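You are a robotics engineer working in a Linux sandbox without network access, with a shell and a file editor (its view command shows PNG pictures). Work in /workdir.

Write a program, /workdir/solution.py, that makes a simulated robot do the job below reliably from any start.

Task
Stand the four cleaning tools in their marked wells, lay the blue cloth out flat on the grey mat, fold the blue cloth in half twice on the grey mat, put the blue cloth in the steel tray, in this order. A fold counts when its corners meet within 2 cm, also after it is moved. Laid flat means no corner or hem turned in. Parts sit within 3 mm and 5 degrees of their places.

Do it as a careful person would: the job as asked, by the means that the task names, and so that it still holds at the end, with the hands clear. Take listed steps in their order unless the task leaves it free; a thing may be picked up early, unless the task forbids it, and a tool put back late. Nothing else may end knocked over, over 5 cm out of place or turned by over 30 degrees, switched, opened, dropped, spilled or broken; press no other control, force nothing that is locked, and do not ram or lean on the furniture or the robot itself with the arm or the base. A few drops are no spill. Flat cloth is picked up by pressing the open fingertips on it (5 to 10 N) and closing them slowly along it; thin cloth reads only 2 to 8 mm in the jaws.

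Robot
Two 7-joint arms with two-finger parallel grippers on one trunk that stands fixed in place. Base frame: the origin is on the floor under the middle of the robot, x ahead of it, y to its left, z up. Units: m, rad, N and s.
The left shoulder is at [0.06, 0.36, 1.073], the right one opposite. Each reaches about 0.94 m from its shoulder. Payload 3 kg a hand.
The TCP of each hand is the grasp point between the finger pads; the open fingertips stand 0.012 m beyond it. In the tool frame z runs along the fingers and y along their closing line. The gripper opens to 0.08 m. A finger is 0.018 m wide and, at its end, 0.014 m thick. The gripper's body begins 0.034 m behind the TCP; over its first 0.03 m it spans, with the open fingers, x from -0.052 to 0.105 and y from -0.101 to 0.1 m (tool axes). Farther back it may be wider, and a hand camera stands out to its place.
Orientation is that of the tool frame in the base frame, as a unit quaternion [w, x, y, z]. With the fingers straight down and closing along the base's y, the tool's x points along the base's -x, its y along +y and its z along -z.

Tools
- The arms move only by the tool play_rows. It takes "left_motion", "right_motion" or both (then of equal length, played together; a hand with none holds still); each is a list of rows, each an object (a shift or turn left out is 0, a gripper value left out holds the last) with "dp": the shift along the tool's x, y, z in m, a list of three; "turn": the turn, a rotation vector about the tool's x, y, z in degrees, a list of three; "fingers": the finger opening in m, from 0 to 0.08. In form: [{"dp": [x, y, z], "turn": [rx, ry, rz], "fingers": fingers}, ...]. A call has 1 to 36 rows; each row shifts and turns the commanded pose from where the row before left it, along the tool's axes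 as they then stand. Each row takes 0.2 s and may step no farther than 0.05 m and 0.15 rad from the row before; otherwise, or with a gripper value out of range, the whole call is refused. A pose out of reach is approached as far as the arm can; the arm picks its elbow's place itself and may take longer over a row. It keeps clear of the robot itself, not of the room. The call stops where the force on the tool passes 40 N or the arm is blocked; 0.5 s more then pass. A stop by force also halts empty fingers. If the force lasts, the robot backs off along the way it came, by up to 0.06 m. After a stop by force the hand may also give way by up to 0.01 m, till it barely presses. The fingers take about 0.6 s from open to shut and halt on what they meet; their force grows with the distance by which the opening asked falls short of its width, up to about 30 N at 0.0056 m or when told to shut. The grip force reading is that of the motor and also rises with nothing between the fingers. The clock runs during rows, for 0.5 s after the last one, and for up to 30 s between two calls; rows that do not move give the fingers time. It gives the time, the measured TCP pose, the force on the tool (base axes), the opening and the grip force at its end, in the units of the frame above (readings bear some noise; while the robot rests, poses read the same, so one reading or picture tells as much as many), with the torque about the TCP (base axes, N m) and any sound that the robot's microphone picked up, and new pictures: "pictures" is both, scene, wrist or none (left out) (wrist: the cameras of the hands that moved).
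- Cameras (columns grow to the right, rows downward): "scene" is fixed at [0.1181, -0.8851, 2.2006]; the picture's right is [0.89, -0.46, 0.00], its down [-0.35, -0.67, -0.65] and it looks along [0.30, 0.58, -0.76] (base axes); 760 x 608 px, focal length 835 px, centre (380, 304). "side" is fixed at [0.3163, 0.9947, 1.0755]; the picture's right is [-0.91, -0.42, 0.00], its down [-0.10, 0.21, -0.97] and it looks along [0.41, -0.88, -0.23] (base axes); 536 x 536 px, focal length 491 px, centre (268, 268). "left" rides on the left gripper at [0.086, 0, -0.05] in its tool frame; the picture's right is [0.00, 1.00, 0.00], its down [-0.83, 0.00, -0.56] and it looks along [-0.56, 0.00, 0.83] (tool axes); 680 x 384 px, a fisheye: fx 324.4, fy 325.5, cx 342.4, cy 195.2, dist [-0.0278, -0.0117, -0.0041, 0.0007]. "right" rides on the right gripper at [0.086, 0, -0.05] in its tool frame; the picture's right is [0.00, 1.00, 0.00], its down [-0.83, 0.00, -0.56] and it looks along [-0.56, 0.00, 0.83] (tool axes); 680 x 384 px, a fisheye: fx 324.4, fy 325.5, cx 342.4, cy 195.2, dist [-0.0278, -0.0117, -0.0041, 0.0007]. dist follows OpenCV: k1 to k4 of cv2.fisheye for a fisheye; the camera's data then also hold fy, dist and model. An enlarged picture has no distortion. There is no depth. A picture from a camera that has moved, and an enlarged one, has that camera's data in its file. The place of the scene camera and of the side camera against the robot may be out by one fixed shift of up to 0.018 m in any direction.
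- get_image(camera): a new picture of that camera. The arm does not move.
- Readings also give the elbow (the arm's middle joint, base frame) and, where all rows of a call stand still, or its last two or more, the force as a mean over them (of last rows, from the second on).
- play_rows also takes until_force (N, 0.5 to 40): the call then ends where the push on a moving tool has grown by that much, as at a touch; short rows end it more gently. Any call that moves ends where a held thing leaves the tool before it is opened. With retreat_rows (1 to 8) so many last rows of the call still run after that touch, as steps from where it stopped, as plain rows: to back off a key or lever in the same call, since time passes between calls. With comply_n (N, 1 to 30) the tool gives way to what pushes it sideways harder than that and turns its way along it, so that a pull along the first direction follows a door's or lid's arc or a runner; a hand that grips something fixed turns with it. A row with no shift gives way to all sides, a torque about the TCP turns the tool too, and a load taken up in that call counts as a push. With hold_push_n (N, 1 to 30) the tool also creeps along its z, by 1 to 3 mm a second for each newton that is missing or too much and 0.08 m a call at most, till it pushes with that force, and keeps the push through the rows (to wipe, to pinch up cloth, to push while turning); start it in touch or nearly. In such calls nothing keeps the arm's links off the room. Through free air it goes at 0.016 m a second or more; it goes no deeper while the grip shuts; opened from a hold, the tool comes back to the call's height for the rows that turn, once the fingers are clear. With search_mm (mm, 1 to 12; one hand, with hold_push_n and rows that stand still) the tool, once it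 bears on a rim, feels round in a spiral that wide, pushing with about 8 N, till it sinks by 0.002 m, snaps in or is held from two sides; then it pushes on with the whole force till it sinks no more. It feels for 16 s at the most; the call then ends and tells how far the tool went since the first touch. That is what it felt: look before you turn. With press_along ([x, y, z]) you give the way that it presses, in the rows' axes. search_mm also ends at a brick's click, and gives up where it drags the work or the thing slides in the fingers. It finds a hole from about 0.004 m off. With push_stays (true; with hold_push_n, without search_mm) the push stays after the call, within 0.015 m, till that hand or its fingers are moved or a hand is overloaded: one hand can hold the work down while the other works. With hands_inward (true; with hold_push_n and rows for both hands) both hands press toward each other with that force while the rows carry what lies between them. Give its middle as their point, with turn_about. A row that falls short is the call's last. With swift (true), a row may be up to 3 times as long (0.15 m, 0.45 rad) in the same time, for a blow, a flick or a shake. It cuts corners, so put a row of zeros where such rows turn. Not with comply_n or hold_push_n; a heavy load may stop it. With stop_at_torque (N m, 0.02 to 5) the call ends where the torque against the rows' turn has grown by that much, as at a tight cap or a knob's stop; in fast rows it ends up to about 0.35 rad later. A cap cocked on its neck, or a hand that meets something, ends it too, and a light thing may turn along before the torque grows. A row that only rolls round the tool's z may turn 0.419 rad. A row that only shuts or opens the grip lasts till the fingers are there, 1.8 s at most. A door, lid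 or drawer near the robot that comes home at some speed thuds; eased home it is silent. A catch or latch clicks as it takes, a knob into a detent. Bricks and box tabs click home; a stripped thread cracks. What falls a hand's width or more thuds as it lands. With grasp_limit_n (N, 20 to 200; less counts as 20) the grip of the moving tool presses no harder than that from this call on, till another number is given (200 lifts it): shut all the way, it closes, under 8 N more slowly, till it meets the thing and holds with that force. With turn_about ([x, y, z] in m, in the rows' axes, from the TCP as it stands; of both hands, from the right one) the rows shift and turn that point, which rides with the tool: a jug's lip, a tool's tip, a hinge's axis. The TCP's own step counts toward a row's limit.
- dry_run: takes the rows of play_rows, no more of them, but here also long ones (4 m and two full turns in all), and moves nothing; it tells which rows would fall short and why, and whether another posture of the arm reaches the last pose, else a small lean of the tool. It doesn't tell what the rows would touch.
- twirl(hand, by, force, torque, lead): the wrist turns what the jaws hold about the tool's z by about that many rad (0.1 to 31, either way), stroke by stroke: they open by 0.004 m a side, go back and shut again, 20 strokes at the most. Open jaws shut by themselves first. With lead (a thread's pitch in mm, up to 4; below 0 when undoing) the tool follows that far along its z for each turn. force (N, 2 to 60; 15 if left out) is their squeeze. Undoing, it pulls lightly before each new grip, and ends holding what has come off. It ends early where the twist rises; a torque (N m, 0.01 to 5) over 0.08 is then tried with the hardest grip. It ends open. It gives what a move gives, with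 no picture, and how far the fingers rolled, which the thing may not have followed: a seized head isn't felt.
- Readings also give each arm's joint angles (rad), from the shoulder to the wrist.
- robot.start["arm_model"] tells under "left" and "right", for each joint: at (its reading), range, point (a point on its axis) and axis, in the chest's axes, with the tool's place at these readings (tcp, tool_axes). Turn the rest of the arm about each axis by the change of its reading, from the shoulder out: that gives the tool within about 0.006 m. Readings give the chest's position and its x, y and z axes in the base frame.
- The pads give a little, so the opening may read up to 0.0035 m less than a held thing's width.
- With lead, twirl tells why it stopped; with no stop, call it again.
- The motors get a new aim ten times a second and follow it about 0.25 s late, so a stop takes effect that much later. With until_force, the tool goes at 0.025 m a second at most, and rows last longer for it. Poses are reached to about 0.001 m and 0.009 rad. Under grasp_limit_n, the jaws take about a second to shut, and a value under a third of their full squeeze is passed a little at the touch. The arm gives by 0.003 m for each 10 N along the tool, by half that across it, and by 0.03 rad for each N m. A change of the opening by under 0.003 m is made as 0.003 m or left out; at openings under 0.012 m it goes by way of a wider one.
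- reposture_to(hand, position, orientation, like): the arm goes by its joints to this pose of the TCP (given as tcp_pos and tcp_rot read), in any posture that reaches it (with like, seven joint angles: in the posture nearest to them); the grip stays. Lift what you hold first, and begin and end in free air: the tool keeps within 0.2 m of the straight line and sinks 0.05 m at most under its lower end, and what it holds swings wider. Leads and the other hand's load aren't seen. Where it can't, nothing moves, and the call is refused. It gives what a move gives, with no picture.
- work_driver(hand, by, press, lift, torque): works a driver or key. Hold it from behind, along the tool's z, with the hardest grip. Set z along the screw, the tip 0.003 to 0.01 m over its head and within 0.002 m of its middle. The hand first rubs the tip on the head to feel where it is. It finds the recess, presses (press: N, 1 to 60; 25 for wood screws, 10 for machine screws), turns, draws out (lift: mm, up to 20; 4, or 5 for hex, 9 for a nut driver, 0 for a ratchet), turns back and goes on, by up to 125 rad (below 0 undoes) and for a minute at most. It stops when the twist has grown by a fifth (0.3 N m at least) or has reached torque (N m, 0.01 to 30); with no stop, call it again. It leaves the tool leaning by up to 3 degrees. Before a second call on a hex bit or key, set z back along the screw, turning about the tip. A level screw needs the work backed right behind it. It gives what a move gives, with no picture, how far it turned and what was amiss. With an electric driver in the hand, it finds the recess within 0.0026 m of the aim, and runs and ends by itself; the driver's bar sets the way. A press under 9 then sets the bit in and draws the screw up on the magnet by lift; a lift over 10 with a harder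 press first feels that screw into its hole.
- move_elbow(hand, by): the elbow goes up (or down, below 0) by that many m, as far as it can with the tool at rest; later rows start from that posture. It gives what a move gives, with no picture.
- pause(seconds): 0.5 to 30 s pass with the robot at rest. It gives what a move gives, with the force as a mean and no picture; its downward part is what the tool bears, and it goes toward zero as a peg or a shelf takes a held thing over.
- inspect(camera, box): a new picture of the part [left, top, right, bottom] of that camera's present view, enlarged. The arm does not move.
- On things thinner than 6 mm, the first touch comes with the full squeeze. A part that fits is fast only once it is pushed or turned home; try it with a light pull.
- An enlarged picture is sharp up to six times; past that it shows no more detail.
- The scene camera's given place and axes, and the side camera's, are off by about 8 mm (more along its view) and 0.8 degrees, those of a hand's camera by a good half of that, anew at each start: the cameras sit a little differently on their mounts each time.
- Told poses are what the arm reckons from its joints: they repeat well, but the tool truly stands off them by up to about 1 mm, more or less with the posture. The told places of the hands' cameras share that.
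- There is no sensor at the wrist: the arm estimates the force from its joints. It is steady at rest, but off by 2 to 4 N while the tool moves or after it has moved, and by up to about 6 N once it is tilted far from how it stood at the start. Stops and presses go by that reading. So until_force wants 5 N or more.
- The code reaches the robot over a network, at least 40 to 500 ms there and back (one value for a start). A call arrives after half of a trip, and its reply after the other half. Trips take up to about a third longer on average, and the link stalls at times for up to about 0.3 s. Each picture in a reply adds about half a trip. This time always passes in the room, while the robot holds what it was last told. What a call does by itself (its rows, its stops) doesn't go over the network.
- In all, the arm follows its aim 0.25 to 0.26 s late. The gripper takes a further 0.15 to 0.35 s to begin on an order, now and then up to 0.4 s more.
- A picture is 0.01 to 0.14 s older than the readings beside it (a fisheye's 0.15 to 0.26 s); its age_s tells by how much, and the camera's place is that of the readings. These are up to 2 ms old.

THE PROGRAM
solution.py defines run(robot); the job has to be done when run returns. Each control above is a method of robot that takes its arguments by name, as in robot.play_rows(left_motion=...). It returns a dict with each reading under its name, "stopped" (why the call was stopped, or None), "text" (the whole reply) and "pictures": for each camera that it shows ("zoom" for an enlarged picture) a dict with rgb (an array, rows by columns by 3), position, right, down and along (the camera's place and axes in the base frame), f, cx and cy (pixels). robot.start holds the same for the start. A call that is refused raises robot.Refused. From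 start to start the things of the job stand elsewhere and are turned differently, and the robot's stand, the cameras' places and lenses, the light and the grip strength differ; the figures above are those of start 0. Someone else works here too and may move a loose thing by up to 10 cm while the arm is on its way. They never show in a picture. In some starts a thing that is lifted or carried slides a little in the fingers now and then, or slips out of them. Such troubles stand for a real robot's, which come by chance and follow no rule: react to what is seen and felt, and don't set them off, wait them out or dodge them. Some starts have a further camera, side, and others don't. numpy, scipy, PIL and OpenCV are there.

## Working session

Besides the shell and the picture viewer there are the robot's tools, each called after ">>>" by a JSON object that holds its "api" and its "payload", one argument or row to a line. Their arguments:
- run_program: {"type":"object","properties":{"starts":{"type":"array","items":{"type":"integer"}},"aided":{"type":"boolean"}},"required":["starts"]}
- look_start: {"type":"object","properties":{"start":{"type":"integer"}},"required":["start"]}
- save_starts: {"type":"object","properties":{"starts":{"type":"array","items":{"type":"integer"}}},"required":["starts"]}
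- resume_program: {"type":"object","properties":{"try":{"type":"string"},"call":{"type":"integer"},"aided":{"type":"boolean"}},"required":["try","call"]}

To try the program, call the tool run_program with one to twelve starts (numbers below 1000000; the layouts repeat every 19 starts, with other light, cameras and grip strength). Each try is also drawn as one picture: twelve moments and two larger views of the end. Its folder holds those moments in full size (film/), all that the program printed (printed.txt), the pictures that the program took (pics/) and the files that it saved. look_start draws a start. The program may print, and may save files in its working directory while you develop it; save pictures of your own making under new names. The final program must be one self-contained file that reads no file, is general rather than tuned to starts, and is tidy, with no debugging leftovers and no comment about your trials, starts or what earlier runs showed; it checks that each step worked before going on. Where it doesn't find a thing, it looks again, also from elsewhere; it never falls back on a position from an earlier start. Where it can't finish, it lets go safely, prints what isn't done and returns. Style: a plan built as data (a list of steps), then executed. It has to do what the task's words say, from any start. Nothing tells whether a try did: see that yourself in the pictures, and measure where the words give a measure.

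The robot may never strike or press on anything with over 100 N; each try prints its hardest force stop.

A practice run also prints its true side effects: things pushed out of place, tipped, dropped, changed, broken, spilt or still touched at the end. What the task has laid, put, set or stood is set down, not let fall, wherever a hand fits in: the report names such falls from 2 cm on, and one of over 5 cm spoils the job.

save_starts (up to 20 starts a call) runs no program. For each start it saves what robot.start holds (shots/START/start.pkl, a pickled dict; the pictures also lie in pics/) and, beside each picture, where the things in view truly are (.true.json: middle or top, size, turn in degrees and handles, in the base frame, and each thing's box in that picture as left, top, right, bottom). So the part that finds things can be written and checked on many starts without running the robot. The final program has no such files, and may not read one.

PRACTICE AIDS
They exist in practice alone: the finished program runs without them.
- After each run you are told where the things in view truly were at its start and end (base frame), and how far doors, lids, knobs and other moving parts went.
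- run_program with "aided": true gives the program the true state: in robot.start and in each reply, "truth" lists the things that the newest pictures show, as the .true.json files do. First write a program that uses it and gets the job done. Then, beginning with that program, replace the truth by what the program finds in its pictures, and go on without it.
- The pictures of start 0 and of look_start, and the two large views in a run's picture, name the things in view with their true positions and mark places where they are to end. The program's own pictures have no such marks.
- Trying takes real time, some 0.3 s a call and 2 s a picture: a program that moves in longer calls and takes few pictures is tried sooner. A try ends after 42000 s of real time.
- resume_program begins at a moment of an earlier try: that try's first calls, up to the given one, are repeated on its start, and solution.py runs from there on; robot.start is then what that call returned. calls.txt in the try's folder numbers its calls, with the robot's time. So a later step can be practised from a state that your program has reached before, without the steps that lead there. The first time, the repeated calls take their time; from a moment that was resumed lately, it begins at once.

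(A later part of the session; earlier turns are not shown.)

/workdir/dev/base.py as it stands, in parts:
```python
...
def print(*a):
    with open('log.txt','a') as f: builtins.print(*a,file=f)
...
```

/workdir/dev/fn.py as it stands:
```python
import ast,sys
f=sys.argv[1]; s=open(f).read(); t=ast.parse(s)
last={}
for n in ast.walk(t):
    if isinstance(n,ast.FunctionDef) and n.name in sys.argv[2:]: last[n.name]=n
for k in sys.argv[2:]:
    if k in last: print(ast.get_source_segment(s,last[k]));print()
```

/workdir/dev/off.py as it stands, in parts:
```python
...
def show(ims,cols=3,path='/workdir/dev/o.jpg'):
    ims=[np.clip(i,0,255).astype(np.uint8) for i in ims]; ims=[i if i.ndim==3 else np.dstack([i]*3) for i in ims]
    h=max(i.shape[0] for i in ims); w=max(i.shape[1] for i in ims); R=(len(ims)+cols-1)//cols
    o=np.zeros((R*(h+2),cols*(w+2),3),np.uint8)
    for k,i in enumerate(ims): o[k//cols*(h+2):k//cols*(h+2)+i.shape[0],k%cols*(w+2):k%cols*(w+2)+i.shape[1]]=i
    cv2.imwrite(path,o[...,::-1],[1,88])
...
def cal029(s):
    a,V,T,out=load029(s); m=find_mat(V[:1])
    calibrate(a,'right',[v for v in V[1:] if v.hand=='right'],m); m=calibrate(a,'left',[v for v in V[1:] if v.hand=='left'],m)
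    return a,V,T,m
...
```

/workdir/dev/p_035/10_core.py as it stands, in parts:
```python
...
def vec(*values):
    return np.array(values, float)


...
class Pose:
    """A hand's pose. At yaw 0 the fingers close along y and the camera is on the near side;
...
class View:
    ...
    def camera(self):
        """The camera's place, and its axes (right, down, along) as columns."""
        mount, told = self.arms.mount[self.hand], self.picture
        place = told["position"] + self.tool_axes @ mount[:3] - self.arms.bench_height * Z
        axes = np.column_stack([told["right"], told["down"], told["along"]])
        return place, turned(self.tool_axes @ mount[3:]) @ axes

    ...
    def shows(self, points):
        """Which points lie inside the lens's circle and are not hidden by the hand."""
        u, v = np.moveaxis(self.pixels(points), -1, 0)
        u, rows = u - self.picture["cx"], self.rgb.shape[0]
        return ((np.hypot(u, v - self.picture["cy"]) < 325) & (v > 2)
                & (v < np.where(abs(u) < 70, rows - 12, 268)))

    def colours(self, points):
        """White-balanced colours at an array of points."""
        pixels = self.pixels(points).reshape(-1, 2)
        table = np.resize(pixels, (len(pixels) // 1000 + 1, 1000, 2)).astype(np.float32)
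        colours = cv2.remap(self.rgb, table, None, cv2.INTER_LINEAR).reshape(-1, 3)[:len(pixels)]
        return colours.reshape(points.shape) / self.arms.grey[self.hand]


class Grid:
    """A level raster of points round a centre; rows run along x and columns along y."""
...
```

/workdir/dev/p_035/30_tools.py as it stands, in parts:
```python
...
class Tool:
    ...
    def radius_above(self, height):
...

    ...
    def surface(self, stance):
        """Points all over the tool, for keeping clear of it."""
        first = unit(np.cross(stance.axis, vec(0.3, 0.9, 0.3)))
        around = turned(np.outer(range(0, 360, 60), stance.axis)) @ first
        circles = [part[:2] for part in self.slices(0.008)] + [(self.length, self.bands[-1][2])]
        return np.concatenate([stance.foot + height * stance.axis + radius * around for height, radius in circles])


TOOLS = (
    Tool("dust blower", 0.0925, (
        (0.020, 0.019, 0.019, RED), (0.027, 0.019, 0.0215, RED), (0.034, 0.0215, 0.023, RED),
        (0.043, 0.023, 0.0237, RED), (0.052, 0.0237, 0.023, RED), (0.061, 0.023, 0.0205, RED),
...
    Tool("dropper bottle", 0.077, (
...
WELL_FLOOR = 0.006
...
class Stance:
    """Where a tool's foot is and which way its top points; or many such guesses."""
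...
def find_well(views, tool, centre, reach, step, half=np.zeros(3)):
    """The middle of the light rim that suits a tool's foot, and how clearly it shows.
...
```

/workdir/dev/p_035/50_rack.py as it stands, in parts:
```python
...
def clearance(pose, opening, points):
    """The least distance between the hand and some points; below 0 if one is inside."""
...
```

```bash
cd /workdir; grep -h "\] bench" runs/03[345]_*/log.txt | awk '{print $4}' | cut -c1-6 | tr '\n' ' '; echo; cat > dev/t7.py <<'E'
exec(open('/workdir/dev/off.py').read())
ims=[]
for s in (1,6,12):
    a,V,T,m=cal029(s)
    R=[v for v in V if v.hand=='right']
    print(s,len(R),[np.round(v.camera()[0]-m,2).tolist() for v in R])
    g=Grid(m+vec(-0.0,-0.33,0.002),0.3,0.26,0.0012)
    for v in R[-3:]:
        c=v.colours(g.points)*150*v.shows(g.points)[...,None]; ims.append(c[::-1,::-1])
show(ims,3)
E
python3 dev/t7.py
```

```text
0.7392 0.7401 0.7401 0.7396 0.7396 0.7394 0.7396 0.7402 0.7402 0.7401 0.7399 0.7403 0.7398 0.7401 0.7399 0.7399 0.7396 0.7397 0.7401 0.7398 0.7396 0.7398 
1 4 [[-0.23, -0.14, 0.3], [-0.17, -0.01, 0.28], [-0.08, -0.23, 0.31], [0.06, -0.09, 0.35]]
6 4 [[-0.23, -0.14, 0.32], [-0.17, 0.0, 0.3], [-0.08, -0.23, 0.33], [0.06, -0.1, 0.37]]
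12 4 [[-0.23, -0.14, 0.32], [-0.17, -0.0, 0.3], [-0.08, -0.22, 0.32], [0.06, -0.1, 0.37]]
```

View /workdir/dev/o.jpg

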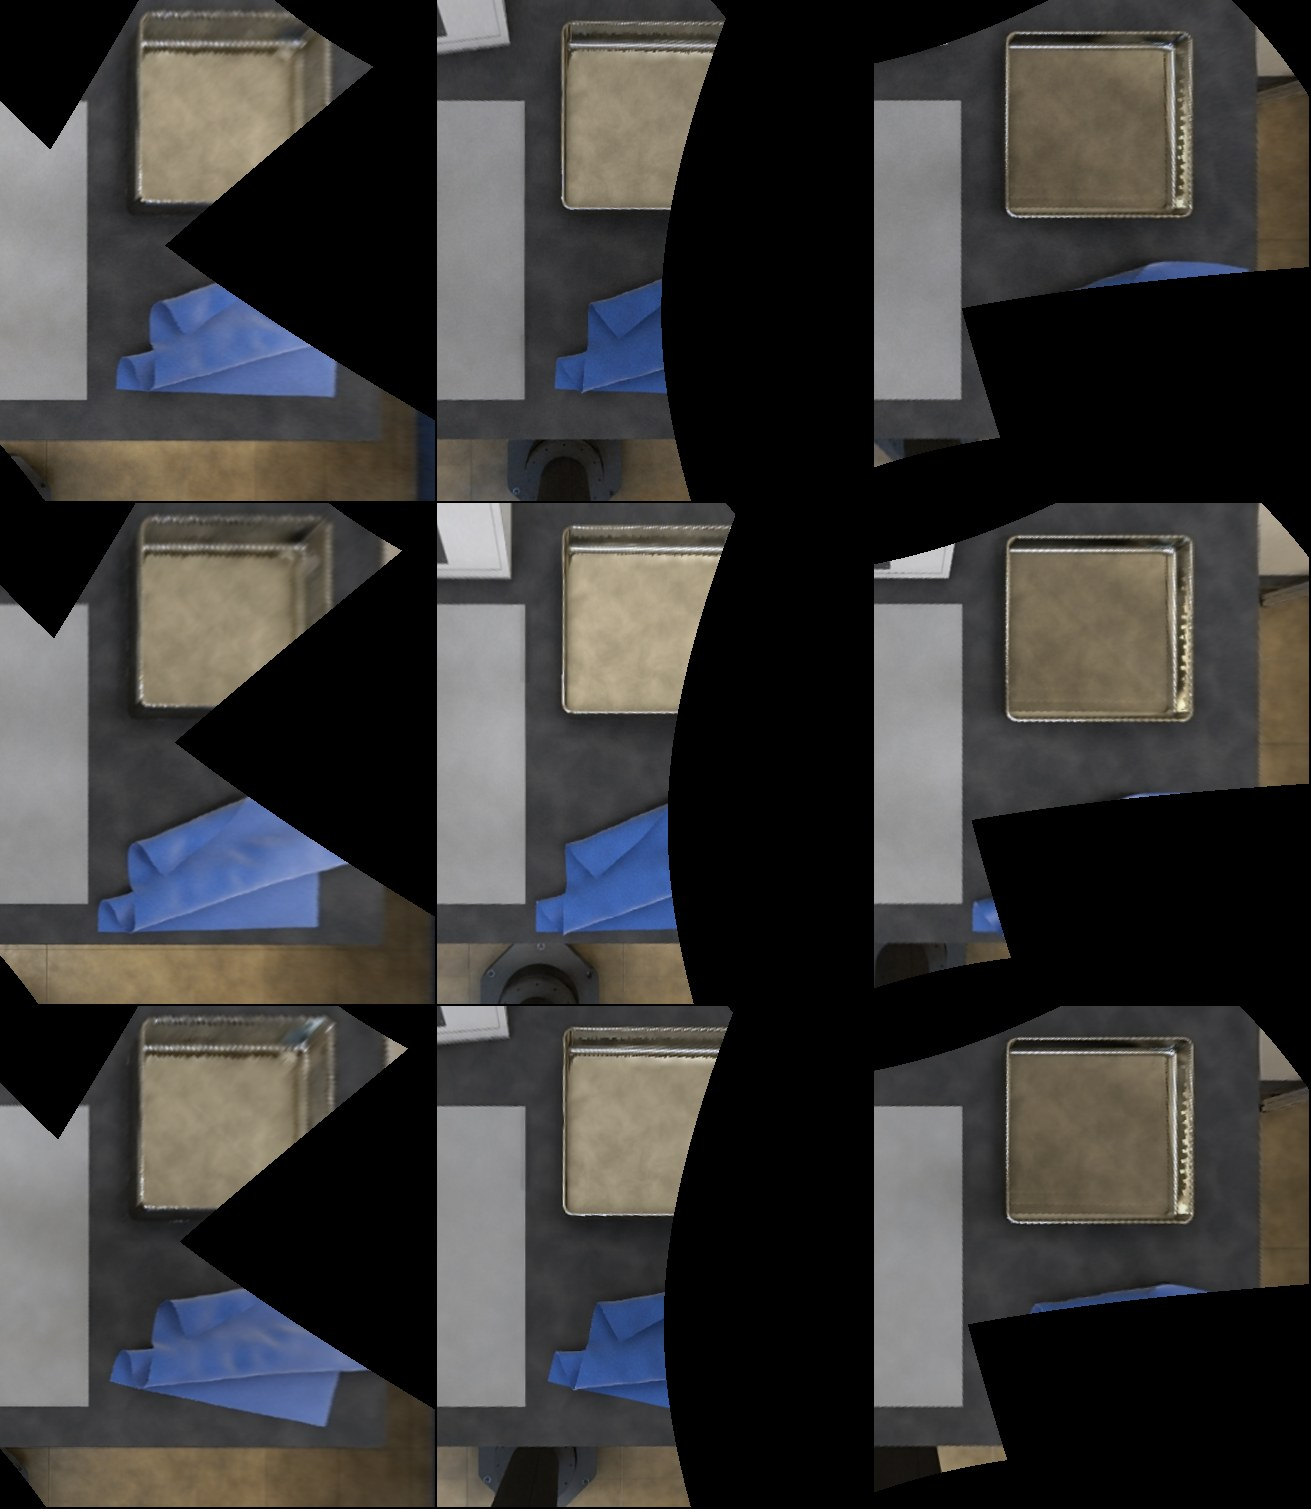

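```bash
cd /workdir; sed -n 1,110p dev/p/30_tools.py; cat > dev/t8.py <<'E'
exec(open('/workdir/dev/off.py').read())
a,V,T,m=cal029(1); L=[v for v in V[1:] if v.hand=='left']
pts=[]
for t in TOOLS:
    w,c=find_well(L[:5],t,m+0.26*Y,(0.18,0.07),0.0005); print(t.name,w-m,t.length,t.radius_above(0))
    pts.append(t.surface(Stance(w-m+WELL_FLOOR*Z,Z)))
pts=np.concatenate(pts)
for y in (0.094,0.1,0.106):
  print(y,[round(clearance(Pose(vec(x,y,h),-90),0.04,pts),3) for x,h in ((-0.027,0.015),(-0.133,0.015),(-0.108,0.04),(-0.045,0.097),(-0.15,0.015),(-0.03,0.12))])
print([round(clearance(Pose(vec(x,0.1,0.015),-90),0.04,pts),3) for x in np.arange(-0.12,0.0,0.02)])
E
python3 dev/t8.py
```

```text
# ---------------------------------------------------------------------------- finding tools and wells

@dataclass(frozen=True)
class Paint:
    """A colour by its hue, and by its ranges of saturation and brightness (the mat's is 1)."""
    hue: float
    leeway: float
    saturation: tuple
    light: tuple

    @property
    def weight(self):
        """How much it tells: white is found in many other places."""
        return 1.0 if self.saturation[0] else 0.35

    def likeness(self, colours):
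        light = brightness(colours) + 1e-6
        red, green, blue = np.moveaxis(colours, -1, 0) / (3 * light)
        a, b = red - (green + blue) / 2, 0.866 * (green - blue)
        off = wrap(np.degrees(np.arctan2(b, a)) - self.hue) / self.leeway
        saturation = np.hypot(a, b)
        paler = (saturation - saturation.clip(*self.saturation)) / (0.012 + 0.12 * self.saturation[0])
        darker = np.log(light / light.clip(*self.light)) / 0.14
        return np.exp(-np.square(off * off) - paler * paler - darker * darker)


RED = Paint(3, 10, (0.28, 1), (0.18, 1.1))
BROWN = Paint(23, 11, (0.2, 1), (0.12, 0.8))
YELLOW = Paint(56, 18, (0.17, 1), (0.28, 1.5))
GREEN = Paint(131, 14, (0.18, 1), (0.22, 1.1))
MINT = Paint(130, 42, (0.04, 0.1), (0.55, 1.7))
WHITE = Paint(0, 999, (0, 0.055), (0.62, 2.5))


@dataclass(frozen=True)
class Tool:
    """A round tool, as bands from its foot up: (top height, lower radius, upper radius, paint)."""
    name: str
    grip: float         # the height at which the fingers take it
    bands: tuple

    @property
    def length(self):
        return self.bands[-1][0]

    @property
    def foot_radius(self):
        return self.bands[0][1]

    @property
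    def opening(self):
        """How far the fingers open to pass down on both sides of it."""
        return 2 * self.radius_above(self.grip - FINGERTIP) + 0.016

    @property
    def mark(self):
        """The most colourful of its paints."""
        return max((band[3] for band in self.bands if band[3]), key=lambda paint: paint.saturation)

    def slices(self, step):
        """(height, radius, slope of the wall, paint) all along the tool."""
        bottom = 0
        for top, lower, upper, paint in self.bands:
            count, slope = int((top - bottom) / step) + 1, (upper - lower) / (top - bottom)
            for rise in (top - bottom) * (np.arange(count) + 0.5) / count:
                yield bottom + rise, lower + slope * rise, slope, paint
            bottom = top

    def rings(self):
        """(height, radius, paint, 1 if the paint lies above and else -1) where the colour changes."""
        yield 0.0013, self.foot_radius, self.bands[0][3], 1
        for (height, *_, below), (_, radius, _, above) in zip(self.bands, self.bands[1:]):
            if above is not below:
                yield (height, radius, below, -1) if above in (None, WHITE) else (height, radius, above, 1)

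    def radius_above(self, height):
        return max(radius for at, radius, *_ in self.slices(0.002) if at > height)

    def radius_near(self, height):
        return max(radius for at, radius, *_ in self.slices(0.002) if abs(at - height) < 0.016)

    def surface(self, stance):
        """Points all over the tool, for keeping clear of it."""
        first = unit(np.cross(stance.axis, vec(0.3, 0.9, 0.3)))
        around = turned(np.outer(range(0, 360, 60), stance.axis)) @ first
        circles = [part[:2] for part in self.slices(0.008)] + [(self.length, self.bands[-1][2])]
        return np.concatenate([stance.foot + height * stance.axis + radius * around for height, radius in circles])


TOOLS = (
    Tool("dust blower", 0.0925, (
        (0.020, 0.019, 0.019, RED), (0.027, 0.019, 0.0215, RED), (0.034, 0.0215, 0.023, RED),
        (0.043, 0.023, 0.0237, RED), (0.052, 0.0237, 0.023, RED), (0.061, 0.023, 0.0205, RED),
        (0.070, 0.0205, 0.0157, RED), (0.078, 0.0157, 0.007, RED), (0.115, 0.0057, 0.002, None))),
    Tool("dropper bottle", 0.077, (
        (0.0245, 0.015, 0.015, BROWN), (0.0507, 0.0153, 0.0153, WHITE), (0.057, 0.015, 0.015, BROWN),
        (0.0653, 0.015, 0.009, BROWN), (0.078, 0.009, 0.009, WHITE), (0.090, 0.009, 0.003, WHITE))),
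    Tool("swab tube", 0.090, (
        (0.0357, 0.011, 0.011, WHITE), (0.0606, 0.0113, 0.0113, MINT), (0.086, 0.011, 0.011, WHITE),
        (0.098, 0.012, 0.012, GREEN))),
    Tool("lens brush", 0.0725, (
        (0.064, 0.008, 0.008, YELLOW), (0.077, 0.0054, 0.0054, None), (0.092, 0.005, 0.0075, None),
        (0.103, 0.0075, 0.004, None))),
)
WELL_RIM = 0.024
WELL_FLOOR = 0.006
WELL_ROOM = 0.003       # from a tool's foot to the middle of its well's wall
WHOLE = (0, 1)          # the range of heights on a tool that takes in all of it


dust blower [0.1075 0.23   0.    ] 0.115 0.023629999999999998
dropper bottle [0.0335 0.23   0.    ] 0.09 0.0153
swab tube [-0.034  0.23   0.   ] 0.098 0.012
lens brush [-0.0955  0.23    0.    ] 0.103 0.008
0.094 [np.float64(0.016), np.float64(0.019), np.float64(0.019), np.float64(0.033), np.float64(0.023), np.float64(0.053)]
0.1 [np.float64(0.01), np.float64(0.013), np.float64(0.013), np.float64(0.03), np.float64(0.017), np.float64(0.05)]
0.106 [np.float64(0.004), np.float64(0.007), np.float64(0.007), np.float64(0.027), np.float64(0.011), np.float64(0.047)]
[np.float64(0.013), np.float64(0.013), np.float64(0.013), np.float64(0.01), np.float64(0.01), np.float64(0.01)]
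```

```bash
cd /workdir; python3 dev/fn.py dev/base.py drive path2 play reach; for f in base2 base4 base9; do python3 dev/fn.py dev/$f.py path2 drive press; done; cat runs/02[3-8]_*/printed.txt runs/02[3-8]_*/log.txt 2>/dev/null | grep -i "stop\|left the" | sed 's/[0-9.]\+/N/g' | cut -c1-170 | sort | uniq -c | sort -rn | head; grep -h "STOP" runs/03*/log.txt | sed 's/[0-9.]\+/N/g' | cut -c1-150| sort | uniq -c | sort -rn | head
```

```text
def drive(b,rows,pictures='none',**kw):
    N=len(next(iter(rows.values()))); k=0
    import re
    while k<N:
        r=play(b,pictures if k+36>=N else 'none',**{h+'_motion':x[k:k+36] for h,x in rows.items()},**kw)
        if r['stopped']:
            st(r,'  stop'); mm=re.search(r'row (\d+)',r['stopped']); k+=int(mm.group(1)) if mm else 36
        else: k+=36
    return b.last

def path2(b,ways,ns,pictures='none',**kw):
    rows={h:[] for h in ways}; cur={h:b.pose(h) for h in ways}
    for k,n in enumerate(ns):
        nxt={h:(np.array(W[k][0],float),W[k][1] if W[k][1] is not None else cur[h][1]) for h,W in ways.items()}
        for h in ways: n=max(n,int(np.ceil(np.linalg.norm(nxt[h][0]-cur[h][0])/0.049)),int(np.ceil(Rot.from_matrix(cur[h][1].T@nxt[h][1]).magnitude()/0.145)))
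        for h,W in ways.items(): rows[h]+=b.rows(*cur[h],*nxt[h],n,W[k][2] if len(W[k])>2 else None)
        cur=nxt
    return drive(b,rows,pictures,**kw)

def play(b,pictures='none',**kw):
    b.last=b.r.play_rows(pictures=pictures,**kw); return b.last

def reach(h,p,yaw,lim=0.70):
    d=p-SH[h]; az=np.degrees(np.arctan2(d[1],d[0]))
    for l in range(0,50,2):
        R=ori2(yaw,l,az)
        if wrist(h,p,R)<lim: break
    return R

     25      ['stops so far: N, the hardest at N N']
      4      ['stopped in row N (right hand): the held thing left the tool; the commanded pose is now the measured one']
      4      ['stopped in row N (left hand): the held thing left the tool; the commanded pose is now the measured one']
      2 [Ns t=N]   stop: l p[N, -N, N] F[N, -N, -N] oN gN r p[N, -N, N] F[-N, -N, N] oN gN STOP stopped in row N (left hand): the held thing left the tool; the commanded pose is 
      2 [Ns t=N]   stop: l p[N, -N, N] F[-N, -N, N] oN gN r p[N, -N, N] F[-N, N, N] oN gN STOP stopped in row N (right hand): the held thing left the tool; the commanded pose is 
      2      ['stops so far: N, the hardest at N N', 'stopped in row N (right hand): the force on the tool passed its limit at N N (the readings are from after the stop); the com
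      1 [Ns t=N] clamp: r p[N, -N, N] F[N, -N, N] oN gN STOP stopped in row N (right hand): the force on the tool passed its limit at N N (the readings are from after the stop); 
      1 [Ns t=N]   stop: l p[N, N, N] F[N, N, N] oN gN r p[N, -N, N] F[N, -N, N] oN gN STOP stopped in row N (right hand): the force on the tool passed its limit at N N (the read
      1 [Ns t=N]   stop: l p[N, -N, N] F[N, -N, N] oN gN r p[N, -N, N] F[N, N, N] oN gN STOP stopped in row N (right hand): the held thing left the tool; the commanded pose is no
      1 [Ns t=N]   stop: l p[N, -N, N] F[N, -N, N] oN gN r p[N, -N, N] F[N, -N, N] oN gN STOP stopped in row N (left hand): the held thing left the tool; the commanded pose is no
     97 [N Ns]    STOP stopped in row N (left hand): the force on the tool changed by as much as was asked; the commanded pose now l
     62 [N Ns]    STOP stopped in row N (left hand): the force on the tool changed by as much as was asked; the commanded pose now li
      8 [N Ns]    STOP stopped in row N (left hand): the held thing left the tool; the commanded pose is now the measured one
      3 [N Ns]    STOP stopped in row N (left hand): the force on the tool passed its limit at N N (the readings are from after the 
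```

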